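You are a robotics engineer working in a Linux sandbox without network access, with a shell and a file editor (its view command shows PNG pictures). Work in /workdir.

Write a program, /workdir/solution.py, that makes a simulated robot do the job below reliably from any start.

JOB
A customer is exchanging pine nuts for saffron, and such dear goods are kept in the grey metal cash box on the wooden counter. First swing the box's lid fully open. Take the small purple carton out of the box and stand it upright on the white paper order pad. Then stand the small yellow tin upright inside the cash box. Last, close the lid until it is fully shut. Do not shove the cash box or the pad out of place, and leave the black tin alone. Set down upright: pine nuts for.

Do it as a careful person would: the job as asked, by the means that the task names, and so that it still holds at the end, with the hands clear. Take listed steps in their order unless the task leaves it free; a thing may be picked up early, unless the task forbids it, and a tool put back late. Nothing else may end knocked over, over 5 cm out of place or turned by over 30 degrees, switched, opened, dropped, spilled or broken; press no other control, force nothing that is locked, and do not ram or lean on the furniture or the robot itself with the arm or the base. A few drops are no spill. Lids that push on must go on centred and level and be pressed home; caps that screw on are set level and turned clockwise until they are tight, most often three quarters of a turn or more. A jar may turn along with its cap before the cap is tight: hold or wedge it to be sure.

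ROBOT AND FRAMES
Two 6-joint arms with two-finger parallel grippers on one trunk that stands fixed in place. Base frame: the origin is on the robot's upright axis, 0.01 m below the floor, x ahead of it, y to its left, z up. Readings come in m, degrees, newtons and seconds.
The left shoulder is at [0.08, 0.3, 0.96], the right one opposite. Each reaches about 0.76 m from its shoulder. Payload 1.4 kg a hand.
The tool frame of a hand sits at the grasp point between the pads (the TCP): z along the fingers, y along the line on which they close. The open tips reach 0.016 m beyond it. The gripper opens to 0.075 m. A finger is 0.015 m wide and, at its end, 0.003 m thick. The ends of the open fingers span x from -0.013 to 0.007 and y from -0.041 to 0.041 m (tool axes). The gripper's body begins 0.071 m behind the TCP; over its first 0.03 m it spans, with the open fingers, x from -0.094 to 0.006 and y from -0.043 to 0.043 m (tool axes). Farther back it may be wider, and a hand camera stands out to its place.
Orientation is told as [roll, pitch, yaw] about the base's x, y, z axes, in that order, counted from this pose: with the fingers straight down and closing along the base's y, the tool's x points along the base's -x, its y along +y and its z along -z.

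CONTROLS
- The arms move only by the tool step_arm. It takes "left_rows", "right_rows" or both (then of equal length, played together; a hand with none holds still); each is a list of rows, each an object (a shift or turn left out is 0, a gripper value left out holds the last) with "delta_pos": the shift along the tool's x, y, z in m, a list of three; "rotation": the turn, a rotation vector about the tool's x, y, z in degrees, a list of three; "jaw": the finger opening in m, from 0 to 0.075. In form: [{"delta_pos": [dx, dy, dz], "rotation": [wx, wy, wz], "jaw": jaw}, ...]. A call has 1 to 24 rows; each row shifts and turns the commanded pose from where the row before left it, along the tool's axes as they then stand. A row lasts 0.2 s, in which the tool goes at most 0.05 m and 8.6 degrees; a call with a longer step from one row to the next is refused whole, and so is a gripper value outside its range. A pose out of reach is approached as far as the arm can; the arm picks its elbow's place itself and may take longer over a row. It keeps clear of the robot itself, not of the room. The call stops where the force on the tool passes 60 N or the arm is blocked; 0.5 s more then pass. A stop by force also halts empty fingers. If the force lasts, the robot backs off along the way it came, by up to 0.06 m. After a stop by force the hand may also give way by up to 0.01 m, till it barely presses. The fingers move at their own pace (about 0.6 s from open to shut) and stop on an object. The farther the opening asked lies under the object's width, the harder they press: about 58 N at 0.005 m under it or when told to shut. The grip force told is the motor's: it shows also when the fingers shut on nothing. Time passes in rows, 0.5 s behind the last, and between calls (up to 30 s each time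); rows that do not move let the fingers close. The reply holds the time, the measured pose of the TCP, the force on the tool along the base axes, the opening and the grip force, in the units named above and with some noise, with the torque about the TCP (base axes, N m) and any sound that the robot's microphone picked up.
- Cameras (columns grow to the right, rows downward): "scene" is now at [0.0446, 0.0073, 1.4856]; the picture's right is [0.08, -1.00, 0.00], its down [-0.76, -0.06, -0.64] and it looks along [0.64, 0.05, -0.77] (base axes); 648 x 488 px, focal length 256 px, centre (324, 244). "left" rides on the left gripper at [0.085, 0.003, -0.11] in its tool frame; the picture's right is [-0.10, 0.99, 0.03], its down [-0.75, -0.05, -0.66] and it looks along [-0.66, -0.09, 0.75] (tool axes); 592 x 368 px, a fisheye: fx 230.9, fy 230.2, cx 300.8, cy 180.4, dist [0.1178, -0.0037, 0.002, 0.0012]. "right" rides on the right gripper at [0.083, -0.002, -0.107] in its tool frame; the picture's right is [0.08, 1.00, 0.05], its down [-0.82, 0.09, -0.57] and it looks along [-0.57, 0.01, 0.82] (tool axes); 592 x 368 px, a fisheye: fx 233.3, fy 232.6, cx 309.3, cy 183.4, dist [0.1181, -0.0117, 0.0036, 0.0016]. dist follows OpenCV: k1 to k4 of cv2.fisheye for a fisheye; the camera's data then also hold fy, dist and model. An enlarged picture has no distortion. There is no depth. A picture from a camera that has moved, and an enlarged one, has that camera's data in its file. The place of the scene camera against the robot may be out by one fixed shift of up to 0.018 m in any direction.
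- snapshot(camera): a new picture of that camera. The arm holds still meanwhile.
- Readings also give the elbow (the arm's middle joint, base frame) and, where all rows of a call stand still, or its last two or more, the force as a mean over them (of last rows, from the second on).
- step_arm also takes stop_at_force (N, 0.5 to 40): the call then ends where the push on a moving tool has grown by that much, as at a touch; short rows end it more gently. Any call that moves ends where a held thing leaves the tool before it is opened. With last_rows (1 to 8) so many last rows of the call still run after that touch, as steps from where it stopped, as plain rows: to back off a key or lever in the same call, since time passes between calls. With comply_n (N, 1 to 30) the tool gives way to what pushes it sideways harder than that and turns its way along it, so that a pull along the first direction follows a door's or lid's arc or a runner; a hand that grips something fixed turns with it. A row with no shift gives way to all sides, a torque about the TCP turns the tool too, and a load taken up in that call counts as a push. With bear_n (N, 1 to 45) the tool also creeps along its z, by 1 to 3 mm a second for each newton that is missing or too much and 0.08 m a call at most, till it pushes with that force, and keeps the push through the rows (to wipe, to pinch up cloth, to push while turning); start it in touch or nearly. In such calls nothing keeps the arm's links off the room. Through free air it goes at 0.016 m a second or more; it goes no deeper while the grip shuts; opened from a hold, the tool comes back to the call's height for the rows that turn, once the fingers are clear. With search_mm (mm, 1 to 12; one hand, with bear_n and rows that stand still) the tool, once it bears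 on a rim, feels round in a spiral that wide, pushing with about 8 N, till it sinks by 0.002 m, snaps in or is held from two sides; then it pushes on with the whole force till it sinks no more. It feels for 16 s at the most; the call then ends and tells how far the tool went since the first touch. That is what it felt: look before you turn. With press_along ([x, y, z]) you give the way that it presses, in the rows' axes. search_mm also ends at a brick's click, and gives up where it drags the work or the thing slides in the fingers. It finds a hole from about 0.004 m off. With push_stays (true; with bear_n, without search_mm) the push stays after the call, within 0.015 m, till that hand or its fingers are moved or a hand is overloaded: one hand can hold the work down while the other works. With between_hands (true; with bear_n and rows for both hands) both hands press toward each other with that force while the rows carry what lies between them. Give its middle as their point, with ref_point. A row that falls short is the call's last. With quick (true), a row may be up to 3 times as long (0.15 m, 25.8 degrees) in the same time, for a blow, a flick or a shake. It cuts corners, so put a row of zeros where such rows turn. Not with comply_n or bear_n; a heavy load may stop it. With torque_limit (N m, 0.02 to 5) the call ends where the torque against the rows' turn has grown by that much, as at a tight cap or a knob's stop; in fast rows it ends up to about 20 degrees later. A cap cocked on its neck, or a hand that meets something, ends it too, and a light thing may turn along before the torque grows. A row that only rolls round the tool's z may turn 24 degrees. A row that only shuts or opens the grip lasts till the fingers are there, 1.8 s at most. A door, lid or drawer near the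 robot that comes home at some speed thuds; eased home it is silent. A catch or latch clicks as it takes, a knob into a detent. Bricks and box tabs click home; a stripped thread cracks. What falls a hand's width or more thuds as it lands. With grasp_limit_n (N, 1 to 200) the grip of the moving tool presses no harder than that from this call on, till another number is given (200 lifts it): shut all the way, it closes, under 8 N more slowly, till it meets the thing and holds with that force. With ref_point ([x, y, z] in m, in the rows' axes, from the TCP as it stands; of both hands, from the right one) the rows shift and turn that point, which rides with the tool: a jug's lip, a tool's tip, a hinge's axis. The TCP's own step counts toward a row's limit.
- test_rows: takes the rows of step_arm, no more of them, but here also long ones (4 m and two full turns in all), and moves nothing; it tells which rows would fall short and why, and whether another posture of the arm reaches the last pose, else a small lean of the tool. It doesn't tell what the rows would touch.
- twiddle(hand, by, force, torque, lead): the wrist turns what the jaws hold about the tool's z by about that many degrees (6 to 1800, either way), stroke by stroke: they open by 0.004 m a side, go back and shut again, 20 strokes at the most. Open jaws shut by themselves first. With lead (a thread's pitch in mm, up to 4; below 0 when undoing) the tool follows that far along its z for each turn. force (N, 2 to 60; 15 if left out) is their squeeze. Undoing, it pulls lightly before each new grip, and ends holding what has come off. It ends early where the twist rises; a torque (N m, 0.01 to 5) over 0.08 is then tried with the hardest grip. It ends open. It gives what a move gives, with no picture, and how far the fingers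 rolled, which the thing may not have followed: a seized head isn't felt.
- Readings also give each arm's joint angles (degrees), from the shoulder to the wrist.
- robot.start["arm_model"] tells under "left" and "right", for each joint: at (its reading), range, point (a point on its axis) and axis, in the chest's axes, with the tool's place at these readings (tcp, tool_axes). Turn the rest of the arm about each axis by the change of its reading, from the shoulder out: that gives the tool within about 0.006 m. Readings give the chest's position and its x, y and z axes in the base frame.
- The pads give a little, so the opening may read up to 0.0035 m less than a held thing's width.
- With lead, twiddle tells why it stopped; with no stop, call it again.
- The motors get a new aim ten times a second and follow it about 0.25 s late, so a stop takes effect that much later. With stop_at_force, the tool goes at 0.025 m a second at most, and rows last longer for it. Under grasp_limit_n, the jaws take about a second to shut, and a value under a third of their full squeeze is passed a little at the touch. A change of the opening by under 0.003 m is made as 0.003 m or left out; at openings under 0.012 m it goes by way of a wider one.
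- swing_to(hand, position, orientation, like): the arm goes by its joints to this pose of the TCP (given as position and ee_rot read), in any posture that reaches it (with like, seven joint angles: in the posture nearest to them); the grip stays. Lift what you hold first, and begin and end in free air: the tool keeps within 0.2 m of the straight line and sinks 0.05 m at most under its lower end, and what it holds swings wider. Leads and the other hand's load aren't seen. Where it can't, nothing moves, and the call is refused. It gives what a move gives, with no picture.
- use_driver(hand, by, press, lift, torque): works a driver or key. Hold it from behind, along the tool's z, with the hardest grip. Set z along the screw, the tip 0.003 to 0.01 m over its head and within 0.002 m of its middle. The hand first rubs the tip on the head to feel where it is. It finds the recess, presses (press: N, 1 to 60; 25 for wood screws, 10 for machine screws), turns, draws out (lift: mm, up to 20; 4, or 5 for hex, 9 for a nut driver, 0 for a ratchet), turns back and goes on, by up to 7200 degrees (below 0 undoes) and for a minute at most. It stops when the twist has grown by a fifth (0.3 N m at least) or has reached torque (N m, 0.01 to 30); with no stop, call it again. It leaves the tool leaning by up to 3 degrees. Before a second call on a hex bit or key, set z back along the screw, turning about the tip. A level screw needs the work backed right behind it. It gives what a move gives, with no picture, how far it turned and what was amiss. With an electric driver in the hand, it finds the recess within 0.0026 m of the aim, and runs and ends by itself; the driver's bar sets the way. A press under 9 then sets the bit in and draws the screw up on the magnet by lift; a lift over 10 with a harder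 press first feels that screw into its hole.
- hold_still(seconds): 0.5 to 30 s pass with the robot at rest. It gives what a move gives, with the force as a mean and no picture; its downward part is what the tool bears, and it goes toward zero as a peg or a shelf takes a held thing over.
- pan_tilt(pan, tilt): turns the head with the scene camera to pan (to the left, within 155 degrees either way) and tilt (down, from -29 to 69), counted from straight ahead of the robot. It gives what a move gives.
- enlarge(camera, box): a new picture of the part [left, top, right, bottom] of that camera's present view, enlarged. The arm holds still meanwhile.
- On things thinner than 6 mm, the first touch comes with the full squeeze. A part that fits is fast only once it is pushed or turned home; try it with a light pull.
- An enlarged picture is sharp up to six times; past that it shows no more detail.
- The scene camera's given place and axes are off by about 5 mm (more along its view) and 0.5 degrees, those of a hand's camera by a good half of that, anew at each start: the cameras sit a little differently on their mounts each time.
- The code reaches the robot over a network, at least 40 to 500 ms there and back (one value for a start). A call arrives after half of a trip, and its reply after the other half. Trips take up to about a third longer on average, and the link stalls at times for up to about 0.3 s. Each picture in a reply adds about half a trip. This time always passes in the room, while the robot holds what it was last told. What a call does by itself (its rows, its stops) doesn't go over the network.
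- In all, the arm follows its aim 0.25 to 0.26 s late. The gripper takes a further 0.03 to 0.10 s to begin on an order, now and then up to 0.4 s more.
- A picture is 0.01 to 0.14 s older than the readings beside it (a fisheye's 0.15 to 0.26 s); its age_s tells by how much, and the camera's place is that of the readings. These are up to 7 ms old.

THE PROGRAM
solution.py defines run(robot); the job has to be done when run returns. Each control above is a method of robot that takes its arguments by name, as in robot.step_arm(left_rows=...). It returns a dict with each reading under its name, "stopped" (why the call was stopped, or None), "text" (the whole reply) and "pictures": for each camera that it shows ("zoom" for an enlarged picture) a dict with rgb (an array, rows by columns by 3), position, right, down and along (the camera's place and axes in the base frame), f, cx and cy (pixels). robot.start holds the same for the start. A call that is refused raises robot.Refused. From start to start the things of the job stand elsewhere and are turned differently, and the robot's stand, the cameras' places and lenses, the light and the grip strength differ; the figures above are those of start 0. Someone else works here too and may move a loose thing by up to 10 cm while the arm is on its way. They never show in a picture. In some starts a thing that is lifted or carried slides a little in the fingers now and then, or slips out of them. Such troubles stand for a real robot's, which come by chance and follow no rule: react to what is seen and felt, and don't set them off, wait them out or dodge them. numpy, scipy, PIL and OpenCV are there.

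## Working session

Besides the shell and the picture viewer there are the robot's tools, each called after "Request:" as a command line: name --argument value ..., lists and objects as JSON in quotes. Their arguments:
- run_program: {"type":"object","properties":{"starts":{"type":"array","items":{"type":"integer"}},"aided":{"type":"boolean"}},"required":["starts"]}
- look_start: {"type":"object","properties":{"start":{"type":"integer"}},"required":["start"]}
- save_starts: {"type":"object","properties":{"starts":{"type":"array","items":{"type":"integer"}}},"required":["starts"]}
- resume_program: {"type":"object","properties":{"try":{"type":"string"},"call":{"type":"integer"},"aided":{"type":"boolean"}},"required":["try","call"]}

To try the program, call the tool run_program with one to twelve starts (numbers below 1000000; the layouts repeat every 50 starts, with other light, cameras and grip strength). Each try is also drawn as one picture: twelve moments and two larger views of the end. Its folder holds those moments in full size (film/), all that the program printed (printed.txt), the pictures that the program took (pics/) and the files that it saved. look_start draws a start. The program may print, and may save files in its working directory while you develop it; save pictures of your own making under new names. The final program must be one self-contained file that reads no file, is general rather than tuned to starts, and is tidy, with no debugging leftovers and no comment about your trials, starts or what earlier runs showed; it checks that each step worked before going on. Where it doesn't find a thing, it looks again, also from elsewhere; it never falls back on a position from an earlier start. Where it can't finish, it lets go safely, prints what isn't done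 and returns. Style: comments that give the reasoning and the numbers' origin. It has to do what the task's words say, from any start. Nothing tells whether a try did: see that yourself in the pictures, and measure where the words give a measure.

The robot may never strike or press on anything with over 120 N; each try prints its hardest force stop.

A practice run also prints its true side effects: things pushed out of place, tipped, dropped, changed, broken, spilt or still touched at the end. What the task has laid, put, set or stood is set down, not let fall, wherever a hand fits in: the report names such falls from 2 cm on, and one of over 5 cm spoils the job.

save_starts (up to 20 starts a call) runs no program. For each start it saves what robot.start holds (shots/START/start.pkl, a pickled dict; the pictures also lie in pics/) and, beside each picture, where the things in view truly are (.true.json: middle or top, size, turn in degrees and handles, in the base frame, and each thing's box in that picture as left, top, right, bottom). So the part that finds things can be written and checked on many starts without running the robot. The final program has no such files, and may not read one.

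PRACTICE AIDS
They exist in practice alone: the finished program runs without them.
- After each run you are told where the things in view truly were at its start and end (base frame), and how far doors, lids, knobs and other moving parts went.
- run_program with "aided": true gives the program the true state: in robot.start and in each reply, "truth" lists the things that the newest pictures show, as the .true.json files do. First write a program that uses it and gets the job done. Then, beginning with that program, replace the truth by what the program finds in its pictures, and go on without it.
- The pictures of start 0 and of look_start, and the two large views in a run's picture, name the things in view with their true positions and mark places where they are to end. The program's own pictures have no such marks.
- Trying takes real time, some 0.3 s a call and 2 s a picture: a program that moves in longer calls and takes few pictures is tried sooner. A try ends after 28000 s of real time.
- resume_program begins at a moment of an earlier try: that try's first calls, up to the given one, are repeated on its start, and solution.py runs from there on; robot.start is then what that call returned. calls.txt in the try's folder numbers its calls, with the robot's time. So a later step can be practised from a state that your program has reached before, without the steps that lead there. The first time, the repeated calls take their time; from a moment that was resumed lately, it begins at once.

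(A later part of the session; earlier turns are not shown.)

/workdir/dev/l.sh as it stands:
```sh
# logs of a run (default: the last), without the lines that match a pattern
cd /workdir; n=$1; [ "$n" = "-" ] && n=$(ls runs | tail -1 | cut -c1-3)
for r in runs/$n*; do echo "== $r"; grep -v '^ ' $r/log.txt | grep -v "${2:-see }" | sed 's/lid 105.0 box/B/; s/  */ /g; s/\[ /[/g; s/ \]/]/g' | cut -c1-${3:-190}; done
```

Request:
run_program --starts '[52,64,80,97]' --aided true

```text
start 52: the program ran to its end; ended at 585 s after 404 calls; force stops 0; side effects: none; picture: runs/089_start52/film.png
truly, at the start (base frame, m): cash box lid middle [0.603, 0.167, 0.987], turned to -0.0 degrees (shut 0.0, open 105.0); saffron carton middle [0.584, 0.171, 0.941], turned 78.0 degrees; order pad middle [0.576, -0.146, 0.91], turned 11.0 degrees; pine nut tin middle [0.411, -0.099, 0.936], turned 180.0 degrees; pepper tin middle [0.43, -0.199, 0.936], turned 132.0 degrees; cash box middle [0.605, 0.167, 0.934], turned -102.0 degrees; cash register drawer middle [0.647, -0.448, 0.941], slid to 0.0 (shut 0.0, open 0.24); cash register void key middle [0.648, -0.298, 1.075], slid to -0.0 (shut 0.0, open 0.004); cash register drawer release key middle [0.645, -0.35, 1.075], slid to -0.0 (shut 0.0, open 0.004); cash register total key middle [0.638, -0.454, 1.075], slid to -0.0 (shut 0.0, open 0.004); cash register bag key middle [0.698, -0.301, 1.075], slid to -0.0 (shut 0.0, open 0.004); cash register juice key middle [0.695, -0.353, 1.075], slid to -0.0 (shut 0.0, open 0.004); cash register chestnuts key middle [0.692, -0.405, 1.075], slid to -0.0 (shut 0.0, open 0.004)
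truly, at the end (base frame, m): cash box lid middle [0.616, 0.163, 0.987], turned to -0.0 degrees (shut 0.0, open 105.0); saffron carton middle [0.576, -0.144, 0.944], turned -2.0 degrees; order pad middle [0.576, -0.146, 0.91], turned 11.0 degrees; pine nut tin middle [0.634, 0.158, 0.94], turned 151.0 degrees; cash box top [0.618, 0.162, 0.911], turned -105.0 degrees; pepper tin middle [0.43, -0.199, 0.936], turned 132.0 degrees; cash register total key middle [0.638, -0.454, 1.075], slid to -0.0 (shut 0.0, open 0.004); cash register drawer release key middle [0.645, -0.35, 1.075], slid to -0.0 (shut 0.0, open 0.004); cash register void key middle [0.648, -0.298, 1.075], slid to -0.0 (shut 0.0, open 0.004); cash register drawer middle [0.647, -0.448, 0.941], slid to 0.0 (shut 0.0, open 0.24); cash register parsley key middle [0.688, -0.457, 1.075], slid to -0.0 (shut 0.0, open 0.004); cash register chestnuts key middle [0.692, -0.405, 1.075], slid to -0.0 (shut 0.0, open 0.004); cash register juice key middle [0.695, -0.353, 1.075], slid to -0.0 (shut 0.0, open 0.004); cash register bag key middle [0.698, -0.301, 1.075], slid to -0.0 (shut 0.0, open 0.004)
truly, parts that move: cash box lid turns from 0 (shut) to 105 (open) degrees: -0 at the start, -0 to 105 on the way, -0 at the end; cash register drawer slides from 0 (shut) to 240 (open) mm: 0 at the start, 0 to 0 on the way, 0 at the end; cash register void key slides from 0 (shut) to 4 (open) mm: -0 at the start, -0 to -0 on the way, -0 at the end; cash register drawer release key slides from 0 (shut) to 4 (open) mm: -0 at the start, -0 to -0 on the way, -0 at the end; cash register total key slides from 0 (shut) to 4 (open) mm: -0 at the start, -0 to -0 on the way, -0 at the end; cash register bag key slides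 from 0 (shut) to 4 (open) mm: -0 at the start, -0 to -0 on the way, -0 at the end; cash register juice key slides from 0 (shut) to 4 (open) mm: -0 at the start, -0 to -0 on the way, -0 at the end; cash register chestnuts key slides from 0 (shut) to 4 (open) mm: -0 at the start, -0 to -0 on the way, -0 at the end

start 64: the program ran to its end; ended at 364 s after 267 calls; force stops 0; side effects: none; picture: runs/089_start64/film.png
truly, at the start (base frame, m): cash box lid middle [0.555, -0.036, 0.979], turned to -0.0 degrees (shut 0.0, open 105.0); saffron carton middle [0.536, -0.038, 0.931], turned 95.0 degrees; order pad middle [0.632, -0.275, 0.902], turned 98.0 degrees; pine nut tin middle [0.487, -0.267, 0.928], turned -156.0 degrees; pepper tin middle [0.393, -0.384, 0.928], turned 119.0 degrees; cash box middle [0.558, -0.036, 0.926], turned -85.0 degrees; cash register void key middle [0.616, -0.449, 1.066], slid to -0.0 (shut 0.0, open 0.004); cash register drawer release key middle [0.613, -0.501, 1.066], slid to -0.0 (shut 0.0, open 0.004)
truly, at the end (base frame, m): cash box lid middle [0.566, -0.034, 0.979], turned to -0.0 degrees (shut 0.0, open 105.0); saffron carton middle [0.627, -0.272, 0.935], turned 60.0 degrees; order pad middle [0.632, -0.275, 0.902], turned 98.0 degrees; pine nut tin middle [0.571, -0.032, 0.933], turned -146.0 degrees; cash box top [0.569, -0.034, 0.902], turned -87.0 degrees; pepper tin middle [0.393, -0.384, 0.928], turned 119.0 degrees; cash register void key middle [0.616, -0.449, 1.066], slid to -0.0 (shut 0.0, open 0.004); cash register drawer release key middle [0.613, -0.501, 1.066], slid to -0.0 (shut 0.0, open 0.004); cash register total key middle [0.607, -0.605, 1.066], slid to -0.0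 (shut 0.0, open 0.004); cash register bag key middle [0.666, -0.452, 1.066], slid to -0.0 (shut 0.0, open 0.004); cash register juice key middle [0.663, -0.504, 1.066], slid to -0.0 (shut 0.0, open 0.004); cash register chestnuts key middle [0.66, -0.556, 1.066], slid to -0.0 (shut 0.0, open 0.004); cash register drawer middle [0.616, -0.599, 0.932], slid to 0.0 (shut 0.0, open 0.24); cash register parsley key middle [0.657, -0.608, 1.066], slid to -0.0 (shut 0.0, open 0.004); cash register granita key middle [0.716, -0.455, 1.066], slid to -0.0 (shut 0.0, open 0.004); cash register wine key middle [0.713, -0.507, 1.066], slid to -0.0 (shut 0.0, open 0.004)
truly, parts that move: cash box lid turns from 0 (shut) to 105 (open) degrees: -0 at the start, -0 to 105 on the way, -0 at the end; cash register void key slides from 0 (shut) to 4 (open) mm: -0 at the start, -0 to -0 on the way, -0 at the end; cash register drawer release key slides from 0 (shut) to 4 (open) mm: -0 at the start, -0 to -0 on the way, -0 at the end; cash register bag key slides from 0 (shut) to 4 (open) mm: -0 at the start, -0 to -0 on the way, -0 at the end; cash register total key slides from 0 (shut) to 4 (open) mm: -0 at the start, -0 to -0 on the way, -0 at the end; cash register juice key slides from 0 (shut) to 4 (open) mm: -0 at the start, -0 to -0 on the way, -0 at the end; cash register chestnuts key slides from 0 (shut) to 4 (open) mm: -0 at the start, -0 to -0 on the way, -0 at the end; cash register drawer slides from 0 (shut) to 240 (open) mm: 0 at the start, 0 to 0 on the way, 0 at the end

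start 80: the program ran to its end; ended at 530 s after 346 calls; force stops 0; side effects: none; picture: runs/089_start80/film.png
truly, at the start (base frame, m): cash box lid middle [0.542, 0.127, 0.972], turned to -0.0 degrees (shut 0.0, open 105.0); saffron carton middle [0.526, 0.133, 0.933], turned 69.0 degrees; order pad middle [0.659, -0.1, 0.904], turned 99.0 degrees; pine nut tin middle [0.464, -0.083, 0.93], turned -166.0 degrees; pepper tin middle [0.398, -0.256, 0.93], turned 103.0 degrees; cash box middle [0.544, 0.126, 0.925], turned -111.0 degrees; cash register drawer middle [0.648, -0.425, 0.935], slid to 0.0 (shut 0.0, open 0.24); cash register total key middle [0.64, -0.431, 1.069], slid to -0.0 (shut 0.0, open 0.004); cash register drawer release key middle [0.645, -0.327, 1.069], slid to -0.0 (shut 0.0, open 0.004); cash register void key middle [0.648, -0.275, 1.069], slid to -0.0 (shut 0.0, open 0.004); cash register chestnuts key middle [0.692, -0.381, 1.069], slid to -0.0 (shut 0.0, open 0.004); cash register parsley key middle [0.69, -0.433, 1.069], slid to -0.0 (shut 0.0, open 0.004); cash register juice key middle [0.695, -0.33, 1.069], slid to -0.0 (shut 0.0, open 0.004)
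truly, at the end (base frame, m): cash box lid middle [0.559, 0.111, 0.972], turned to -0.0 degrees (shut 0.0, open 105.0); saffron carton middle [0.641, -0.103, 0.938], turned 29.0 degrees; order pad middle [0.659, -0.1, 0.904], turned 99.0 degrees; pine nut tin middle [0.568, 0.11, 0.934], turned -136.0 degrees; cash box top [0.56, 0.11, 0.904], turned -112.0 degrees; pepper tin middle [0.398, -0.256, 0.93], turned 103.0 degrees; cash register total key middle [0.64, -0.431, 1.069], slid to -0.0 (shut 0.0, open 0.004); cash register drawer release key middle [0.645, -0.327, 1.069], slid to -0.0 (shut 0.0, open 0.004); cash register void key middle [0.648, -0.275, 1.069], slid to -0.0 (shut 0.0, open 0.004); cash register drawer middle [0.648, -0.425, 0.935], slid to 0.0 (shut 0.0, open 0.24); cash register parsley key middle [0.69, -0.433, 1.069], slid to -0.0 (shut 0.0, open 0.004); cash register chestnuts key middle [0.692, -0.381, 1.069], slid to -0.0 (shut 0.0, open 0.004); cash register juice key middle [0.695, -0.33, 1.069], slid to -0.0 (shut 0.0, open 0.004); card terminal clear key middle [0.488, -0.783, 0.954], slid to -0.0 (shut 0.0, open 0.004)
truly, parts that move: cash box lid turns from 0 (shut) to 105 (open) degrees: -0 at the start, -0 to 105 on the way, -0 at the end; cash register drawer slides from 0 (shut) to 240 (open) mm: 0 at the start, 0 to 0 on the way, 0 at the end; cash register total key slides from 0 (shut) to 4 (open) mm: -0 at the start, -0 to -0 on the way, -0 at the end; cash register drawer release key slides from 0 (shut) to 4 (open) mm: -0 at the start, -0 to -0 on the way, -0 at the end; cash register void key slides from 0 (shut) to 4 (open) mm: -0 at the start, -0 to -0 on the way, -0 at the end; cash register chestnuts key slides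 from 0 (shut) to 4 (open) mm: -0 at the start, -0 to -0 on the way, -0 at the end; cash register parsley key slides from 0 (shut) to 4 (open) mm: -0 at the start, -0 to -0 on the way, -0 at the end; cash register juice key slides from 0 (shut) to 4 (open) mm: -0 at the start, -0 to -0 on the way, -0 at the end

start 97: the program ran to its end; ended at 386 s after 264 calls; force stops 0; side effects: pinoli tipped; pinoli on the floor; picture: runs/089_start97/film.png
truly, at the start (base frame, m): cash box lid middle [0.588, 0.12, 0.962], turned to -0.0 degrees (shut 0.0, open 105.0); order pad middle [0.553, -0.09, 0.895], turned -88.0 degrees; pine nut tin middle [0.418, 0.072, 0.921], turned -85.0 degrees; pepper tin middle [0.412, -0.253, 0.921], turned 43.0 degrees; cash box middle [0.59, 0.12, 0.916], turned -113.0 degrees; cash register total key middle [0.604, -0.434, 1.059], slid to -0.0 (shut 0.0, open 0.004); card terminal clear key middle [0.441, -0.78, 0.944], slid to -0.0 (shut 0.0, open 0.004); cash register drawer middle [0.613, -0.428, 0.925], slid to 0.0 (shut 0.0, open 0.24); cash register drawer release key middle [0.614, -0.33, 1.059], slid to -0.0 (shut 0.0, open 0.004); card terminal 7 key middle [0.476, -0.784, 0.944], slid to -0.0 (shut 0.0, open 0.004); cash register parsley key middle [0.654, -0.438, 1.059], slid to -0.0 (shut 0.0, open 0.004); card terminal 0 key middle [0.438, -0.814, 0.944], slid to -0.0 (shut 0.0, open 0.004); cash register void key middle [0.618, -0.278, 1.059], slid to -0.0 (shut 0.0, open 0.004); cash register chestnuts key middle [0.659, -0.386, 1.059], slid to -0.0 (shut 0.0, open 0.004); card terminal 4 key middle [0.511, -0.787, 0.944], slid to -0.0 (shut 0.0, open 0.004); card terminal 8 key middle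 [0.473, -0.817, 0.944], slid to -0.0 (shut 0.0, open 0.004)
truly, at the end (base frame, m): cash box lid middle [0.596, 0.116, 0.962], turned to -0.0 degrees (shut 0.0, open 105.0); order pad middle [0.553, -0.09, 0.895], turned -88.0 degrees; pine nut tin middle [0.369, -0.145, 0.021], turned -156.0 degrees; pepper tin middle [0.412, -0.253, 0.921], turned 43.0 degrees; cash register total key middle [0.604, -0.434, 1.059], slid to -0.0 (shut 0.0, open 0.004); cash register drawer release key middle [0.614, -0.33, 1.059], slid to -0.0 (shut 0.0, open 0.004); cash register void key middle [0.618, -0.278, 1.059], slid to -0.0 (shut 0.0, open 0.004); cash register parsley key middle [0.654, -0.438, 1.059], slid to -0.0 (shut 0.0, open 0.004); cash register drawer middle [0.613, -0.428, 0.925], slid to 0.0 (shut 0.0, open 0.24); cash register chestnuts key middle [0.659, -0.386, 1.059], slid to -0.0 (shut 0.0, open 0.004); cash register juice key middle [0.663, -0.334, 1.059], slid to -0.0 (shut 0.0, open 0.004); cash register bag key middle [0.668, -0.283, 1.059], slid to -0.0 (shut 0.0, open 0.004); card terminal clear key middle [0.441, -0.78, 0.944], slid to -0.0 (shut 0.0, open 0.004); cash register delivery key middle [0.704, -0.442, 1.059], slid to -0.0 (shut 0.0, open 0.004); cash register oil key middle [0.709, -0.391, 1.059], slid to -0.0 (shut 0.0, open 0.004); card terminal 7 key middle [0.476, -0.784, 0.944], slid to -0.0 (shut 0.0, open 0.004)
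truly, parts that move: cash box lid turns from 0 (shut) to 105 (open) degrees: -0 at the start, -0 to -0 on the way, -0 at the end; cash register total key slides from 0 (shut) to 4 (open) mm: -0 at the start, -0 to -0 on the way, -0 at the end; card terminal clear key slides from 0 (shut) to 4 (open) mm: -0 at the start, -0 to -0 on the way, -0 at the end; cash register drawer slides from 0 (shut) to 240 (open) mm: 0 at the start, 0 to 0 on the way, 0 at the end; cash register drawer release key slides from 0 (shut) to 4 (open) mm: -0 at the start, -0 to -0 on the way, -0 at the end; card terminal 7 key slides from 0 (shut) to 4 (open) mm: -0 at the start, -0 to -0 on the way, -0 at the end; cash register parsley key slides from 0 (shut) to 4 (open) mm: -0 at the start, -0 to -0 on the way, -0 at the end; card terminal 0 key slides from 0 (shut) to 4 (open) mm: -0 at the start, -0 to -0 on the way, -0 at the end
Failure('the yellow tin is nowhere to be seen')
```

```bash
cd /workdir && ls runs | tail -8 && wc -l src/*.py && sh dev/l.sh 089_start97 '' 200 | head -150
```

```text
086_start94
086_start97
087_start52
088_start52
089_start52
089_start64
089_start80
089_start97
   57 src/a_base.py
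  375 src/b_see.py
  232 src/c_arm.py
   53 src/d_head.py
  391 src/e_lid.py
  240 src/f_carry.py
  106 src/g_job.py
 1454 total
== runs/089_start97
#18 spread 22 -33 || lid -0.0 box 0,0 y0 t0
#21 plan direct 0 0.2309 ('left', 0.0475) [41.8 6.6 93.9 -30. 25.] [40.3 -1.3 93.9 -45. 25.] || lid -0.0 box 0,0 y0 t0
#21 go 19 0.19 || lid -0.0 box 0,0 y0 t0
#24 sight [-5. 6.2 -0.9] 0.0001178 0.7234 0.625 || lid -0.0 box 0,0 y0 t0
#24 offset [-5. 6.2 -0.9] || lid -0.0 box 0,0 y0 t0
#27 sight [2.7 0.2 -4.] 1.659e-05 0.7818 0.825 || lid -0.0 box 0,0 y0 t0
#41 lowered [-2.5 -1.1 -1.2 -1.8 -1.2 -0. 0.5 0.3 -0.1 -0.1 1.5 1.9 1.7 1.9] || lid -0.0 box 0,0 y0 t0
#41 down [-0.46 0.261 1.826] || lid -0.0 box 0,0 y0 t0
#44 gripped 0.0461 0.0475 || lid -0.0 box 0,0 y0 t0 tin [0.416, 0.07, 0.921] t0 y-84
#45 !! stopped in row 12 (left hand): the held thing left the tool; the commanded pose is now the measured one [] || lid -0.0 box 0,0 y0 t0 tin [0.479, 0.164, 0.914] t90 y-34
#45 go 18 0.18 || lid -0.0 box 0,0 y0 t0
#49 plan direct inf 62.95 ('left', 0.0464) [48. 16.9 92.4 56.9 32.] [40. -5.8 92.4 -90. 32.] || lid -0.0 box 0,0 y0 t0
#49 go 13 0.13 || lid -0.0 box 0,0 y0 t0
#52 sight [6.7 -2.4 -0.4] 1.07 0.8936 0.9417 || lid -0.0 box 0,0 y0 t0
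#52 offset [4.3 4.1 -5.3] || lid -0.0 box 0,0 y0 t0
#55 sight [1.428 0.446 -1.839] 0.8268 0.8892 0.9167 || lid -0.0 box 0,0 y0 t0
#63 held up [3.2 6.5 10. 13.6 17.] || lid -0.0 box 0,0 y0 t0
#66 sight [0.155 0.236 0.023] 1.039 0.8598 0.9167 || lid -0.0 box 0,0 y0 t0
#75 held up [8.6 11.9 15.6 19.3 22.8] || lid -0.0 box 0,0 y0 t0
#78 sight [-0.121 0.555 0.363] 1.089 0.8731 0.9167 || lid -0.0 box 0,0 y0 t0
#86 held up [8. 9.1 12.8 16.3 19.9 23.6] || lid -0.0 box 0,0 y0 t0
#89 sight [0.501 1.233 -0.525] 1.326 0.8558 0.9083 || lid -0.0 box 0,0 y0 t0
#100 held up [-4.6 -2.8 -1. 0.9 2.3 6. 7.5 10.9 14.8] || lid -0.0 box 0,0 y0 t0
#103 sight [-0.407 -1.358 0.961] 1.197 0.8476 0.9167 || lid -0.0 box 0,-1 y0 t0
#113 held up [8.5 12.3 16.1 19.7 23.3] || lid -0.0 box 1,-1 y0 t0
#113 !! range left -20.54 [-24.4 43.6 22.4 108.5 31.6 -79.7] || lid -0.0 box 1,-1 y0 t0
#114 go 15 21.9 || lid -0.0 box 8,-5 y0 t0 carton [0.581, 0.122, 0.924] t0 y67
#114 !! range left -21.75 [30.7 -13.3 85.2 78.1 -0.4 0.6] || lid -0.0 box 8,-5 y0 t0
#118 plan direct inf 64.21 ('left', 0.0467) [48. 16.9 92.5 56.5 40.] [40. -5.8 92.5 -90. 40.] || lid -0.0 box 8,-5 y0 t0
#118 go 13 0.13 || lid -0.0 box 8,-5 y0 t0
#121 sight [1.9 1. -2.4] 1.061 0.8863 0.8667 || lid -0.0 box 8,-5 y0 t0
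#121 offset [6.2 5.1 -7.7] || lid -0.0 box 8,-5 y0 t0
#124 sight [0.794 0.815 -0.108] 1.213 0.8323 0.9 || lid -0.0 box 8,-5 y0 t0
#135 held up [-4.7 -3.6 -4.7 -4.2 -1.3 -1.6 1.2 1.4 5.2 8.5 12.] || lid -0.0 box 8,-5 y0 t0
#138 sight [-0.075 -0.17 -0.047] 1.164 0.7892 0.9083 || lid -0.0 box 8,-5 y0 t0
#153 held up [-5.4 -4. -3.9 -3. -3. -3.2 -3.3 -3.7 -2.7 -0.7 2.4 6. 7.5 11.4] || lid -0.0 box 8,-5 y0 t0
#156 sight [0.421 0.324 0.042] 1.089 0.8261 0.9083 || lid -0.0 box 8,-5 y0 t0
#163 held up [5. 8.9 12.4 15.8 19.2] || lid -0.0 box 8,-5 y0 t0
#166 sight [-0.07 0.727 -0.285] 1.312 0.8262 0.9 || lid -0.0 box 8,-5 y0 t0
#182 lowered [-2.6 -2.8 -2.7 -1.9 -0.8 -0.2 -1.1 -0.4 1.1 0.5 0.6 2.7 3.6 5.6] || lid -0.0 box 8,-5 y0 t0
#182 down [-1.384 0.468 1.925] || lid -0.0 box 8,-5 y0 t0
#185 gripped 0.0452 0.0467 || lid -0.0 box 8,-5 y0 t0 tin [0.475, 0.166, 0.914] t90 y-33
#186 holding 0.0452 || lid -0.0 box 8,-5 y0 t0 tin [0.474, 0.166, 1.009] t90 y-33
#186 go 25 0.25 || lid -0.0 box 8,-5 y0 t0
#188 holding 0.0452 || lid -0.0 box 8,-5 y0 t0 tin [0.409, -0.038, 1.006] t91 y-178
#189 holding 0.0452 || lid -0.0 box 8,-5 y0 t0 tin [0.407, -0.038, 0.953] t92 y-177
#198 lowered [-3. -3.3 -2.7 -2.3 -1.6 0.3 0.7] || lid -0.0 box 8,-5 y0 t0 tin [0.407, -0.042, 0.927] t91 y-178
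#205 held up [1.1 2.3 3.8 3.7 7.4 11.2 14.8] || lid -0.0 box 8,-5 y0 t0 tin [0.411, -0.047, 0.914] t90 y-179
#205 standing [5.2 -4.5 0.8] || lid -0.0 box 8,-5 y0 t0
#205 holding 0.0452 || lid -0.0 box 8,-5 y0 t0
#207 released || lid -0.0 box 8,-5 y0 t0 tin [0.416, -0.047, 0.914] t90 y-179
#208 risen || lid -0.0 box 8,-5 y0 t0
#208 go 25 0.25 || lid -0.0 box 8,-5 y0 t0
#213 plan direct 27 27.04 ('right', 0.046) [41.4 -5.2 92.4 -88.5 -40.] [40.3 -11.6 93.7 30. 50.] || lid -0.0 box 8,-5 y0 t0
#213 go 23 9.102 || lid -0.0 box 8,-5 y0 t0
#213 !! range right -8.807 [16.7 19.1 91.3 57.2 38.3 109.6] || lid -0.0 box 8,-5 y0 t0
#216 sight [2.5 6.1 -0.3] 1.053 0.9863 0.8667 || lid -0.0 box 8,-5 y0 t0
#216 offset [2.5 6.1 -0.3] || lid -0.0 box 8,-5 y0 t0
#219 sight [-0.4 0.3 -3.4] 1.119 0.9784 0.8833 || lid -0.0 box 8,-5 y0 t0
#235 lowered [5.6 5.1 5.2 4.9 5.7 5.5 5.1 5.7 5. 5. 5.8 6. 5.4 5.6] || lid -0.0 box 8,-5 y0 t0
#235 down [-0.131 -0.514 0.947] || lid -0.0 box 8,-5 y0 t0
#238 gripped 0.0458 0.046 || lid -0.0 box 8,-5 y0 t0 tin [0.417, -0.047, 0.914] t90 y-180
#239 holding 0.0458 || lid -0.0 box 8,-5 y0 t0 tin [0.415, -0.048, 0.997] t89 y179
#239 go 24 0.24 || lid -0.0 box 8,-5 y0 t0
#241 holding 0.0451 || lid -0.0 box 8,-5 y0 t0 tin [0.404, -0.11, 1.012] t3 y-107
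#242 holding 0.0451 || lid -0.0 box 8,-5 y0 t0 tin [0.404, -0.111, 0.975] t2 y-107
#246 !! stopped in row 1 (right hand): the held thing left the tool; the commanded pose is now the measured one ['heard: thud'] || lid -0.0 box 8,-5 y0 t0 tin [0.369, -0.145, 0.021] t180 y-156
#246 held up [-1.614 -1.214 0.986 0.] || lid -0.0 box 8,-5 y0 t0
#246 standing [1.9 2.2 38.2] || lid -0.0 box 8,-5 y0 t0
#246 holding 0.0109 || lid -0.0 box 8,-5 y0 t0
#248 released || lid -0.0 box 8,-5 y0 t0
#249 risen || lid -0.0 box 8,-5 y0 t0
#249 go 17 0.17 || lid -0.0 box 8,-5 y0 t0
Traceback (most recent call last):
<run_path>.Failure: the yellow tin is nowhere to be seen

#264 end || lid -0.0 box 8,-5 y0 t0
```

```bash
cd /workdir && cat src/a_base.py src/c_arm.py src/d_head.py
```

```text
from collections import namedtuple
from itertools import product

import cv2
import numpy as np
from scipy.ndimage import distance_transform_edt, gaussian_filter1d, label, map_coordinates
from scipy.optimize import least_squares
from scipy.spatial.transform import Rotation

UP = np.array([0.0, 0.0, 1.0])
COUNTER = 0.90              # a shop counter's usual height; each hand corrects it by sight and touch


class Failure(Exception):
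    """A step that cannot be finished."""


# ---------------------------------------------------------------- geometry

def unit(vector):
    vector = np.asarray(vector, float)
    return vector / np.linalg.norm(vector)


def rotvec(matrix):
    return Rotation.from_matrix(matrix).as_rotvec(degrees=True)


def from_rotvec(degrees):
    return cv2.Rodrigues(np.radians(degrees))[0]


def turn(axis, degrees):
    return from_rotvec(unit(axis) * degrees)


def level(heading):
    """The level unit vector with this heading (degrees left of straight ahead)."""
    return np.array([np.cos(np.radians(heading)), np.sin(np.radians(heading)), 0])


def heading_of(vector):
    return np.degrees(np.arctan2(vector[1], vector[0]))


def wrap(degrees, period=360):
    return (degrees + period / 2) % period - period / 2


def ramp(values, zero, one):
    return np.clip((values - zero) / (one - zero), 0, 1)


def grid(xs, ys, zs):
    return np.array(list(product(xs, ys, zs)), float)


# ---------------------------------------------------------------- arms

OPEN = 0.075                # widest opening of the jaws
TIP = 0.016                 # the fingertips lie this far beyond the TCP
CAMERA = np.array([0.085, 0, -0.11])
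HAND_DOWN = np.diag([-1.0, 1.0, -1.0])


def hand_axes(heading, tilt, roll=0):
    """Tool axes with the fingers raised by tilt from straight down toward heading.

    With no roll the jaws close level and the camera hangs under the hand; with
    a roll of 90 degrees either way one finger lies above the other.
    """
    return turn(UP, heading) @ turn([0, 1, 0], -tilt) @ HAND_DOWN @ turn(UP, roll)


def hand_gap(points, position, axes, opening):
    """How far a hand stays from the points; the parts behind the fingers count 1 cm larger than they are."""
    local = (points - position) @ axes
    x, y, back = local[:, 0], abs(local[:, 1]), -local[:, 2]
    half_width = np.interp(back, (-TIP, 0.02, 0.07, 0.11, 0.14), (0.003, 0.011, 0.035, 0.035, 0.02)) + opening / 2
    bulge = np.interp(back, (-TIP, 0.02, 0.06), (0.013, 0.035, 0.104))
    body = np.max([-TIP - back, back - 0.28, y - half_width, x - 0.007, -x - bulge], axis=0)
    camera = np.linalg.norm([x - np.clip(x, 0, 0.085), y, back - 0.115], axis=0) - 0.03
    return min(body.min(), camera.min())


class Arm:
    """One arm: its kinematics, the pose it was told (aim) and the pose it reads."""

    # Lengths and joint ranges as robot.start["arm_model"] gives them. The elbow
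    # is straight at 13.75 degrees and is kept 5 degrees short of that.
    SHOULDER, UPPER, FORE, WRIST, KINK = 0.02, 0.264, 0.2522, 0.074, 13.75
    TOOL = np.array([0.044, 0.0, 0.1663])
    LOWEST = np.array([-100, -60, 19, -88, -88, -118])
    HIGHEST = np.array([100, 100, 175, 88, 88, 118])
    # N m per radian: the motors' torque against the joints' lag behind the aim.
    STIFFNESS = np.array([80, 80, 80, 10, 10, 10])

    def __init__(self, robot, side):
        self.robot, self.side = robot, side
        self.outward = 1 if side == "left" else -1
        self.base = np.array([0.06, 0.3 * self.outward, 0.96])
        self.home = np.array([*(self.base + [0.22, 0.13 * self.outward, 0.16]), 30 * self.outward, 30])
        self.heard = ""
        # Where this arm finds things, less where the head camera sees them.
        self.offset = self.doubted_offset = np.zeros(3)
        self.read(robot.start)
        self.aim, self.aim_axes = self.position, self.axes

    def read(self, reply):
        """Take in a reply; False if the call was stopped, which sets the aim back to the hand."""
        self.position = np.array(reply[f"{self.side}_position"])
        self.axes = Rotation.from_euler("xyz", reply[f"{self.side}_ee_rot"], degrees=True).as_matrix() @ HAND_DOWN
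        self.width = reply[f"{self.side}_width"]
        self.heard += "".join(line for line in reply["text"].splitlines() if line.startswith("heard"))
        if reply.get("stopped"):
            self.aim, self.aim_axes = self.position, self.axes
        return not reply.get("stopped")

    def joints(self, position, axes):
        """The joint angles for a pose of the TCP; the elbow loses a degree for each mm out of reach."""
        wrist = position - axes @ self.TOOL - self.base
        out, across = level(heading_of(wrist)), level(heading_of(wrist) + 90)
        thumb, fingers = axes[:, 0], axes[:, 2]
        link = unit(fingers - (fingers @ across) * across)
        square = np.cross(across, link)
        far, high = (wrist - self.WRIST * link) @ out - self.SHOULDER, wrist[2] - self.WRIST * link[2]
        stretch = (far ** 2 + high ** 2 - self.UPPER ** 2 - self.FORE ** 2) / (2 * self.UPPER * self.FORE)
        bend = np.arccos(max(stretch, -1)) if stretch < 1 else 2.25 * (1 - stretch)
        shoulder = heading_of((high, far)) - heading_of((self.UPPER + self.FORE * np.cos(bend),
                                                         self.FORE * np.sin(bend)))
        elbow = np.degrees(bend) + self.KINK
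        return np.array([heading_of(wrist), shoulder, elbow,
                         heading_of((link[2], link @ out)) % 360 - shoulder - elbow,
                         np.degrees(np.arcsin(fingers @ across)),
                         heading_of((square @ thumb, np.cross(square, thumb) @ fingers))])

    def pose(self, joints):
        """The pose of the TCP at these joint angles."""
        out, across = level(joints[0]), level(joints[0] + 90)
        upper, fore, link = (turn(across, angle) @ UP for angle in np.cumsum(joints[1:4]) - [0, self.KINK, 0])
        square = np.cross(across, link)
        fingers = turn(square, -joints[4]) @ link
        thumb = turn(fingers, joints[5]) @ square
        axes = np.column_stack([thumb, np.cross(fingers, thumb), fingers])
        wrist = self.base + self.SHOULDER * out + self.UPPER * upper + self.FORE * fore + self.WRIST * link
        return wrist + axes @ self.TOOL, axes

    def bearing_of(self, point):
        return heading_of(point - self.base)

    def slack(self, poses):
        """How many degrees the joints stay from their limits in all of the poses."""
        joints = np.array([self.joints(*pose) for pose in poses])
        return np.minimum(joints - self.LOWEST, self.HIGHEST - joints).min()

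    def lag(self, position, axes, force, point=(0, 0, 0)):
        """By how many degrees the soft joints give way when a point of the hand exerts a force."""
        joints = self.joints(position, axes)
        places = [origin + turned @ point for origin, turned in map(self.pose, [joints, *(joints + 0.01 * np.eye(6))])]
        return np.degrees((np.array(places[1:]) - places[0]) @ force / np.radians(0.01) / self.STIFFNESS)

    def pushing(self, position, axes, force, point=(0, 0, 0)):
        """The aim at which the hand exerts a force while it stays in this pose."""
        joints = self.joints(position, axes) + self.lag(position, axes, force, point)
        return self.pose(np.clip(joints, self.LOWEST, self.HIGHEST))

    def rows(self, poses, step, degrees, jaw=None):
        """The rows that lead the aim through the poses, step metres and so many degrees a row at most."""
        rows = []
        for (start, start_axes), (position, axes) in zip([(self.aim, self.aim_axes), *poses], poses):
            whole_turn = rotvec(start_axes.T @ axes)
            count = int(max(np.linalg.norm(position - start) / step, np.linalg.norm(whole_turn) / degrees)) + 1
            for done in range(count):
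                now = start_axes @ from_rotvec(whole_turn * done / count)
                rows.append({"delta_pos": ((position - start) @ now / count).tolist(),
                             "rotation": (whole_turn / count).tolist(),
                             **({} if jaw is None else {"jaw": float(jaw)})})
        return rows

    def follow(self, poses, step=0.03, jaw=None, **options):
        """Go through the poses, as far as the joints' ranges allow. False if the robot stopped the move."""
        poses = [(self.reachable(position, axes, 0), axes) for position, axes in poses]
        if self.slack(poses) < -1: say("!! range", self.side, self.slack(poses), self.joints(*poses[-1]))
        # A row that falls short would leave the robot with another aim than the one noted here.
        poses = [self.pose(np.clip(self.joints(*pose), self.LOWEST, self.HIGHEST)) for pose in poses]
        rows = self.rows(poses, step, 8, jaw)
        self.aim, self.aim_axes = poses[-1]
        return all(self.read(self.robot.step_arm(**{f"{self.side}_rows": rows[first:first + 24]}, **options))
                   for first in range(0, len(rows), 24))

    def move(self, position, axes=None, **options):
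        return self.follow([(position, self.aim_axes if axes is None else axes)], **options)

    def shift(self, by, **options):
        return self.move(self.aim + by, **options)

    def set_jaws(self, opening, **options):
        return self.move(self.aim, jaw=opening, **options)

    def settle(self, position, tolerance, along):
        """Work off the joints' friction until the hand reads the position along some directions."""
        for _ in range(10):
            miss = along.T @ along @ (position - self.position)
            distance = np.linalg.norm(miss)
            if distance < tolerance or (self.aim - self.position) @ miss > 0.016 * distance:
                break
            self.shift(unit(miss) * np.clip(distance, 1.8 * tolerance, 0.006))

    def reachable(self, position, axes, spare=2):
        """The position, drawn toward the shoulder until the elbow has some degrees to spare."""
        while self.joints(position, axes)[2] < self.LOWEST[2] + spare:
            position = position - 0.001 * level(self.bearing_of(position))
        return position

    def lower(self, target, steer=0.0):
        """Creep down to the target's height; False if the hand is held up before.

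        The force reading drowns in the joints' friction, but the position is
        steady to 0.1 mm: at a touch the hand stays behind its aim, and 8 mm of
        that press with 1 to 2 N.
        """
        top, lags = self.position[2], [self.position[2] - self.aim[2]]
        while self.position[2] > target[2] + 0.002:
            step = np.clip(steer * (target - self.position), -0.004, 0.004) * [1, 1, 0] - 0.004 * UP
            stuck = self.position[2] > top - 0.003 and self.aim[2] > top - 0.008
            moved = self.move(self.reachable(self.aim + step, self.aim_axes))
            # At first the joints stick, until the aim leads by some mm.
            lags = [*([] if stuck else lags), self.position[2] - self.aim[2]]
            if not moved or lags[-1] - min(lags[-6:]) > 0.012:
                say("held up", np.array(lags) * 1000)
                return False
        say("lowered", np.array(lags) * 1000)
        return True

    def travel(self, position, axes, **options):
        """Go to a pose through free air, by the joints, never lower than the lower end."""
        start, end = self.joints(self.aim, self.aim_axes), self.joints(position, axes)
        floor = min(self.aim[2], position[2])
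        poses = [self.pose(joints) for joints in np.linspace(start, end, int(abs(end - start).max() / 6) + 2)[1:]]
        done = self.follow([(np.maximum(point, [-9, -9, floor]), turned) for point, turned in poses], **options)
        # Friction accounts for 1 cm at most. Beyond that the robot has cut the move short and
        # taken the pose it reached as its aim.
        if np.linalg.norm(self.aim - self.position) > 0.02:
            self.aim, self.aim_axes = self.position, self.axes
            return False
        return done

    def park(self):
        """Rise clear of the counter and swing out of the head camera's sight."""
        position = self.home[:3]
        if self.aim[2] < position[2] - 0.06:
            heading = heading_of(self.aim - self.base)
            risen = self.aim - 0.02 * level(heading) + (position[2] - 0.04 - self.aim[2]) * UP
            # High up the wrist cannot keep the fingers pointing down.
            self.move(risen, self.aim_axes if self.slack([(risen, self.aim_axes)]) > 0 else hand_axes(heading, 30))
        self.travel(position, hand_axes(*self.home[3:]), step=0.045)

    def look(self):
        # A hand camera's picture is up to 0.26 s older than its pose: let the arm come to rest.
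        self.read(self.robot.hold_still(seconds=0.5))
        return View(self.robot.snapshot(camera=self.side)["pictures"][self.side])


def both_rows(aims):
    """One row a hand for each entry of aims, which gives both arms a pose."""
    return {f"{arm.side}_rows": arm.rows([aim[arm] for aim in aims], np.inf, np.inf) for arm in aims[0]}


def can_pass(aims):
    """Whether the robot lets both arms' aims go this way; it keeps them clear of each other."""
    return "short" not in next(iter(aims[0])).robot.test_rows(**both_rows(aims))["text"]


def play(aims, **options):
    """Move both arms through the aims. False if the robot stopped the move."""
    reply = next(iter(aims[0])).robot.step_arm(**both_rows(aims), **options)
    for arm, (arm.aim, arm.aim_axes) in aims[-1].items():
        arm.read(reply)
    return not reply["stopped"]


def move_together(aim, degrees=1.5):
    """Lead both arms to a new aim at the same pace, with so many degrees a row for the fastest joint."""
    spans = {arm: (arm.joints(arm.aim, arm.aim_axes), arm.joints(*pose)) for arm, pose in aim.items()}
    count = min(int(max(abs(end - start).max() for start, end in spans.values()) / degrees) + 1, 24)
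    return play([{arm: arm.pose(start + (end - start) * (done + 1) / count) for arm, (start, end) in spans.items()}
                 for done in range(count)])


# ---------------------------------------------------------------- the head camera

class Head:
    """The scene camera. It has no depth, so it places things as if the counter were COUNTER high."""

    def __init__(self, robot):
        self.robot = robot
        self.view = None

    def look(self, pan=-8, tilt=50):
        self.robot.pan_tilt(pan=pan, tilt=tilt)
        self.view = View(self.robot.snapshot(camera="scene")["pictures"]["scene"])

    def close_up(self, point, width):
        """An enlarged picture that is so many metres wide at the point."""
        view = self.view
        rows, columns = view.light.shape
        half = np.array([1, rows / columns]) * view.picture["f"] * width / 2 / np.linalg.norm(point - view.eye)
        middle = np.clip(view.pixels(point), half, [columns, rows] - half)
        box = [int(edge) for edge in (*(middle - half), *(middle + half))]
        return View(self.robot.enlarge(camera="scene", box=box)["pictures"]["zoom"], view)

    def find(self, kind):
        """The thing in the present view, or None."""
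        thing = search(self.view, kind)
        if thing is None:
            return None
        near = self.close_up(thing.middle, max(kind.size) + 0.25)
        thing, share = thing.as_it_lies(near)
        note(kind.name, near, thing, share)
        return thing if share > 0.25 else None

    def rear_edge(self, box):
        """The change of colour across the shut box's rear edge, in steps of 0.2 mm, where no arm hides it."""
        strip = box.at(grid(np.arange(0.05, 0.13, 0.0002), np.linspace(-0.11, -0.04, 40), [Box.size[2]]))
        view = self.close_up(strip.mean(0), 0.3)
        return gaussian_filter1d(view.sample(Box.colour(view), strip).reshape(-1, 40).mean(1), 4, order=1)

    def sees_lid_up(self, box):
        """The lid rests only shut or at its stop, and there it hides the wood behind the box."""
        self.look()
        strip = box.at(grid(np.linspace(0.11, 0.14, 6), np.linspace(-0.1, -0.03, 12), [Box.size[2]]))
        say("wood behind", self.view.sample(self.view.wood, strip).mean())
        return self.view.sample(self.view.wood, strip).mean() < 0.4

    def lock_of(self, box):
        """The box's lock where it is now, or None."""
        view = self.close_up(box.lock().middle, 0.3)
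        score, lock = box.lock().best_shift(view, Lock.colour(view), np.eye(3)[:2], 0.04)
        note("head lock", view, lock, score)
        return lock if score > Lock.least_score else None
```

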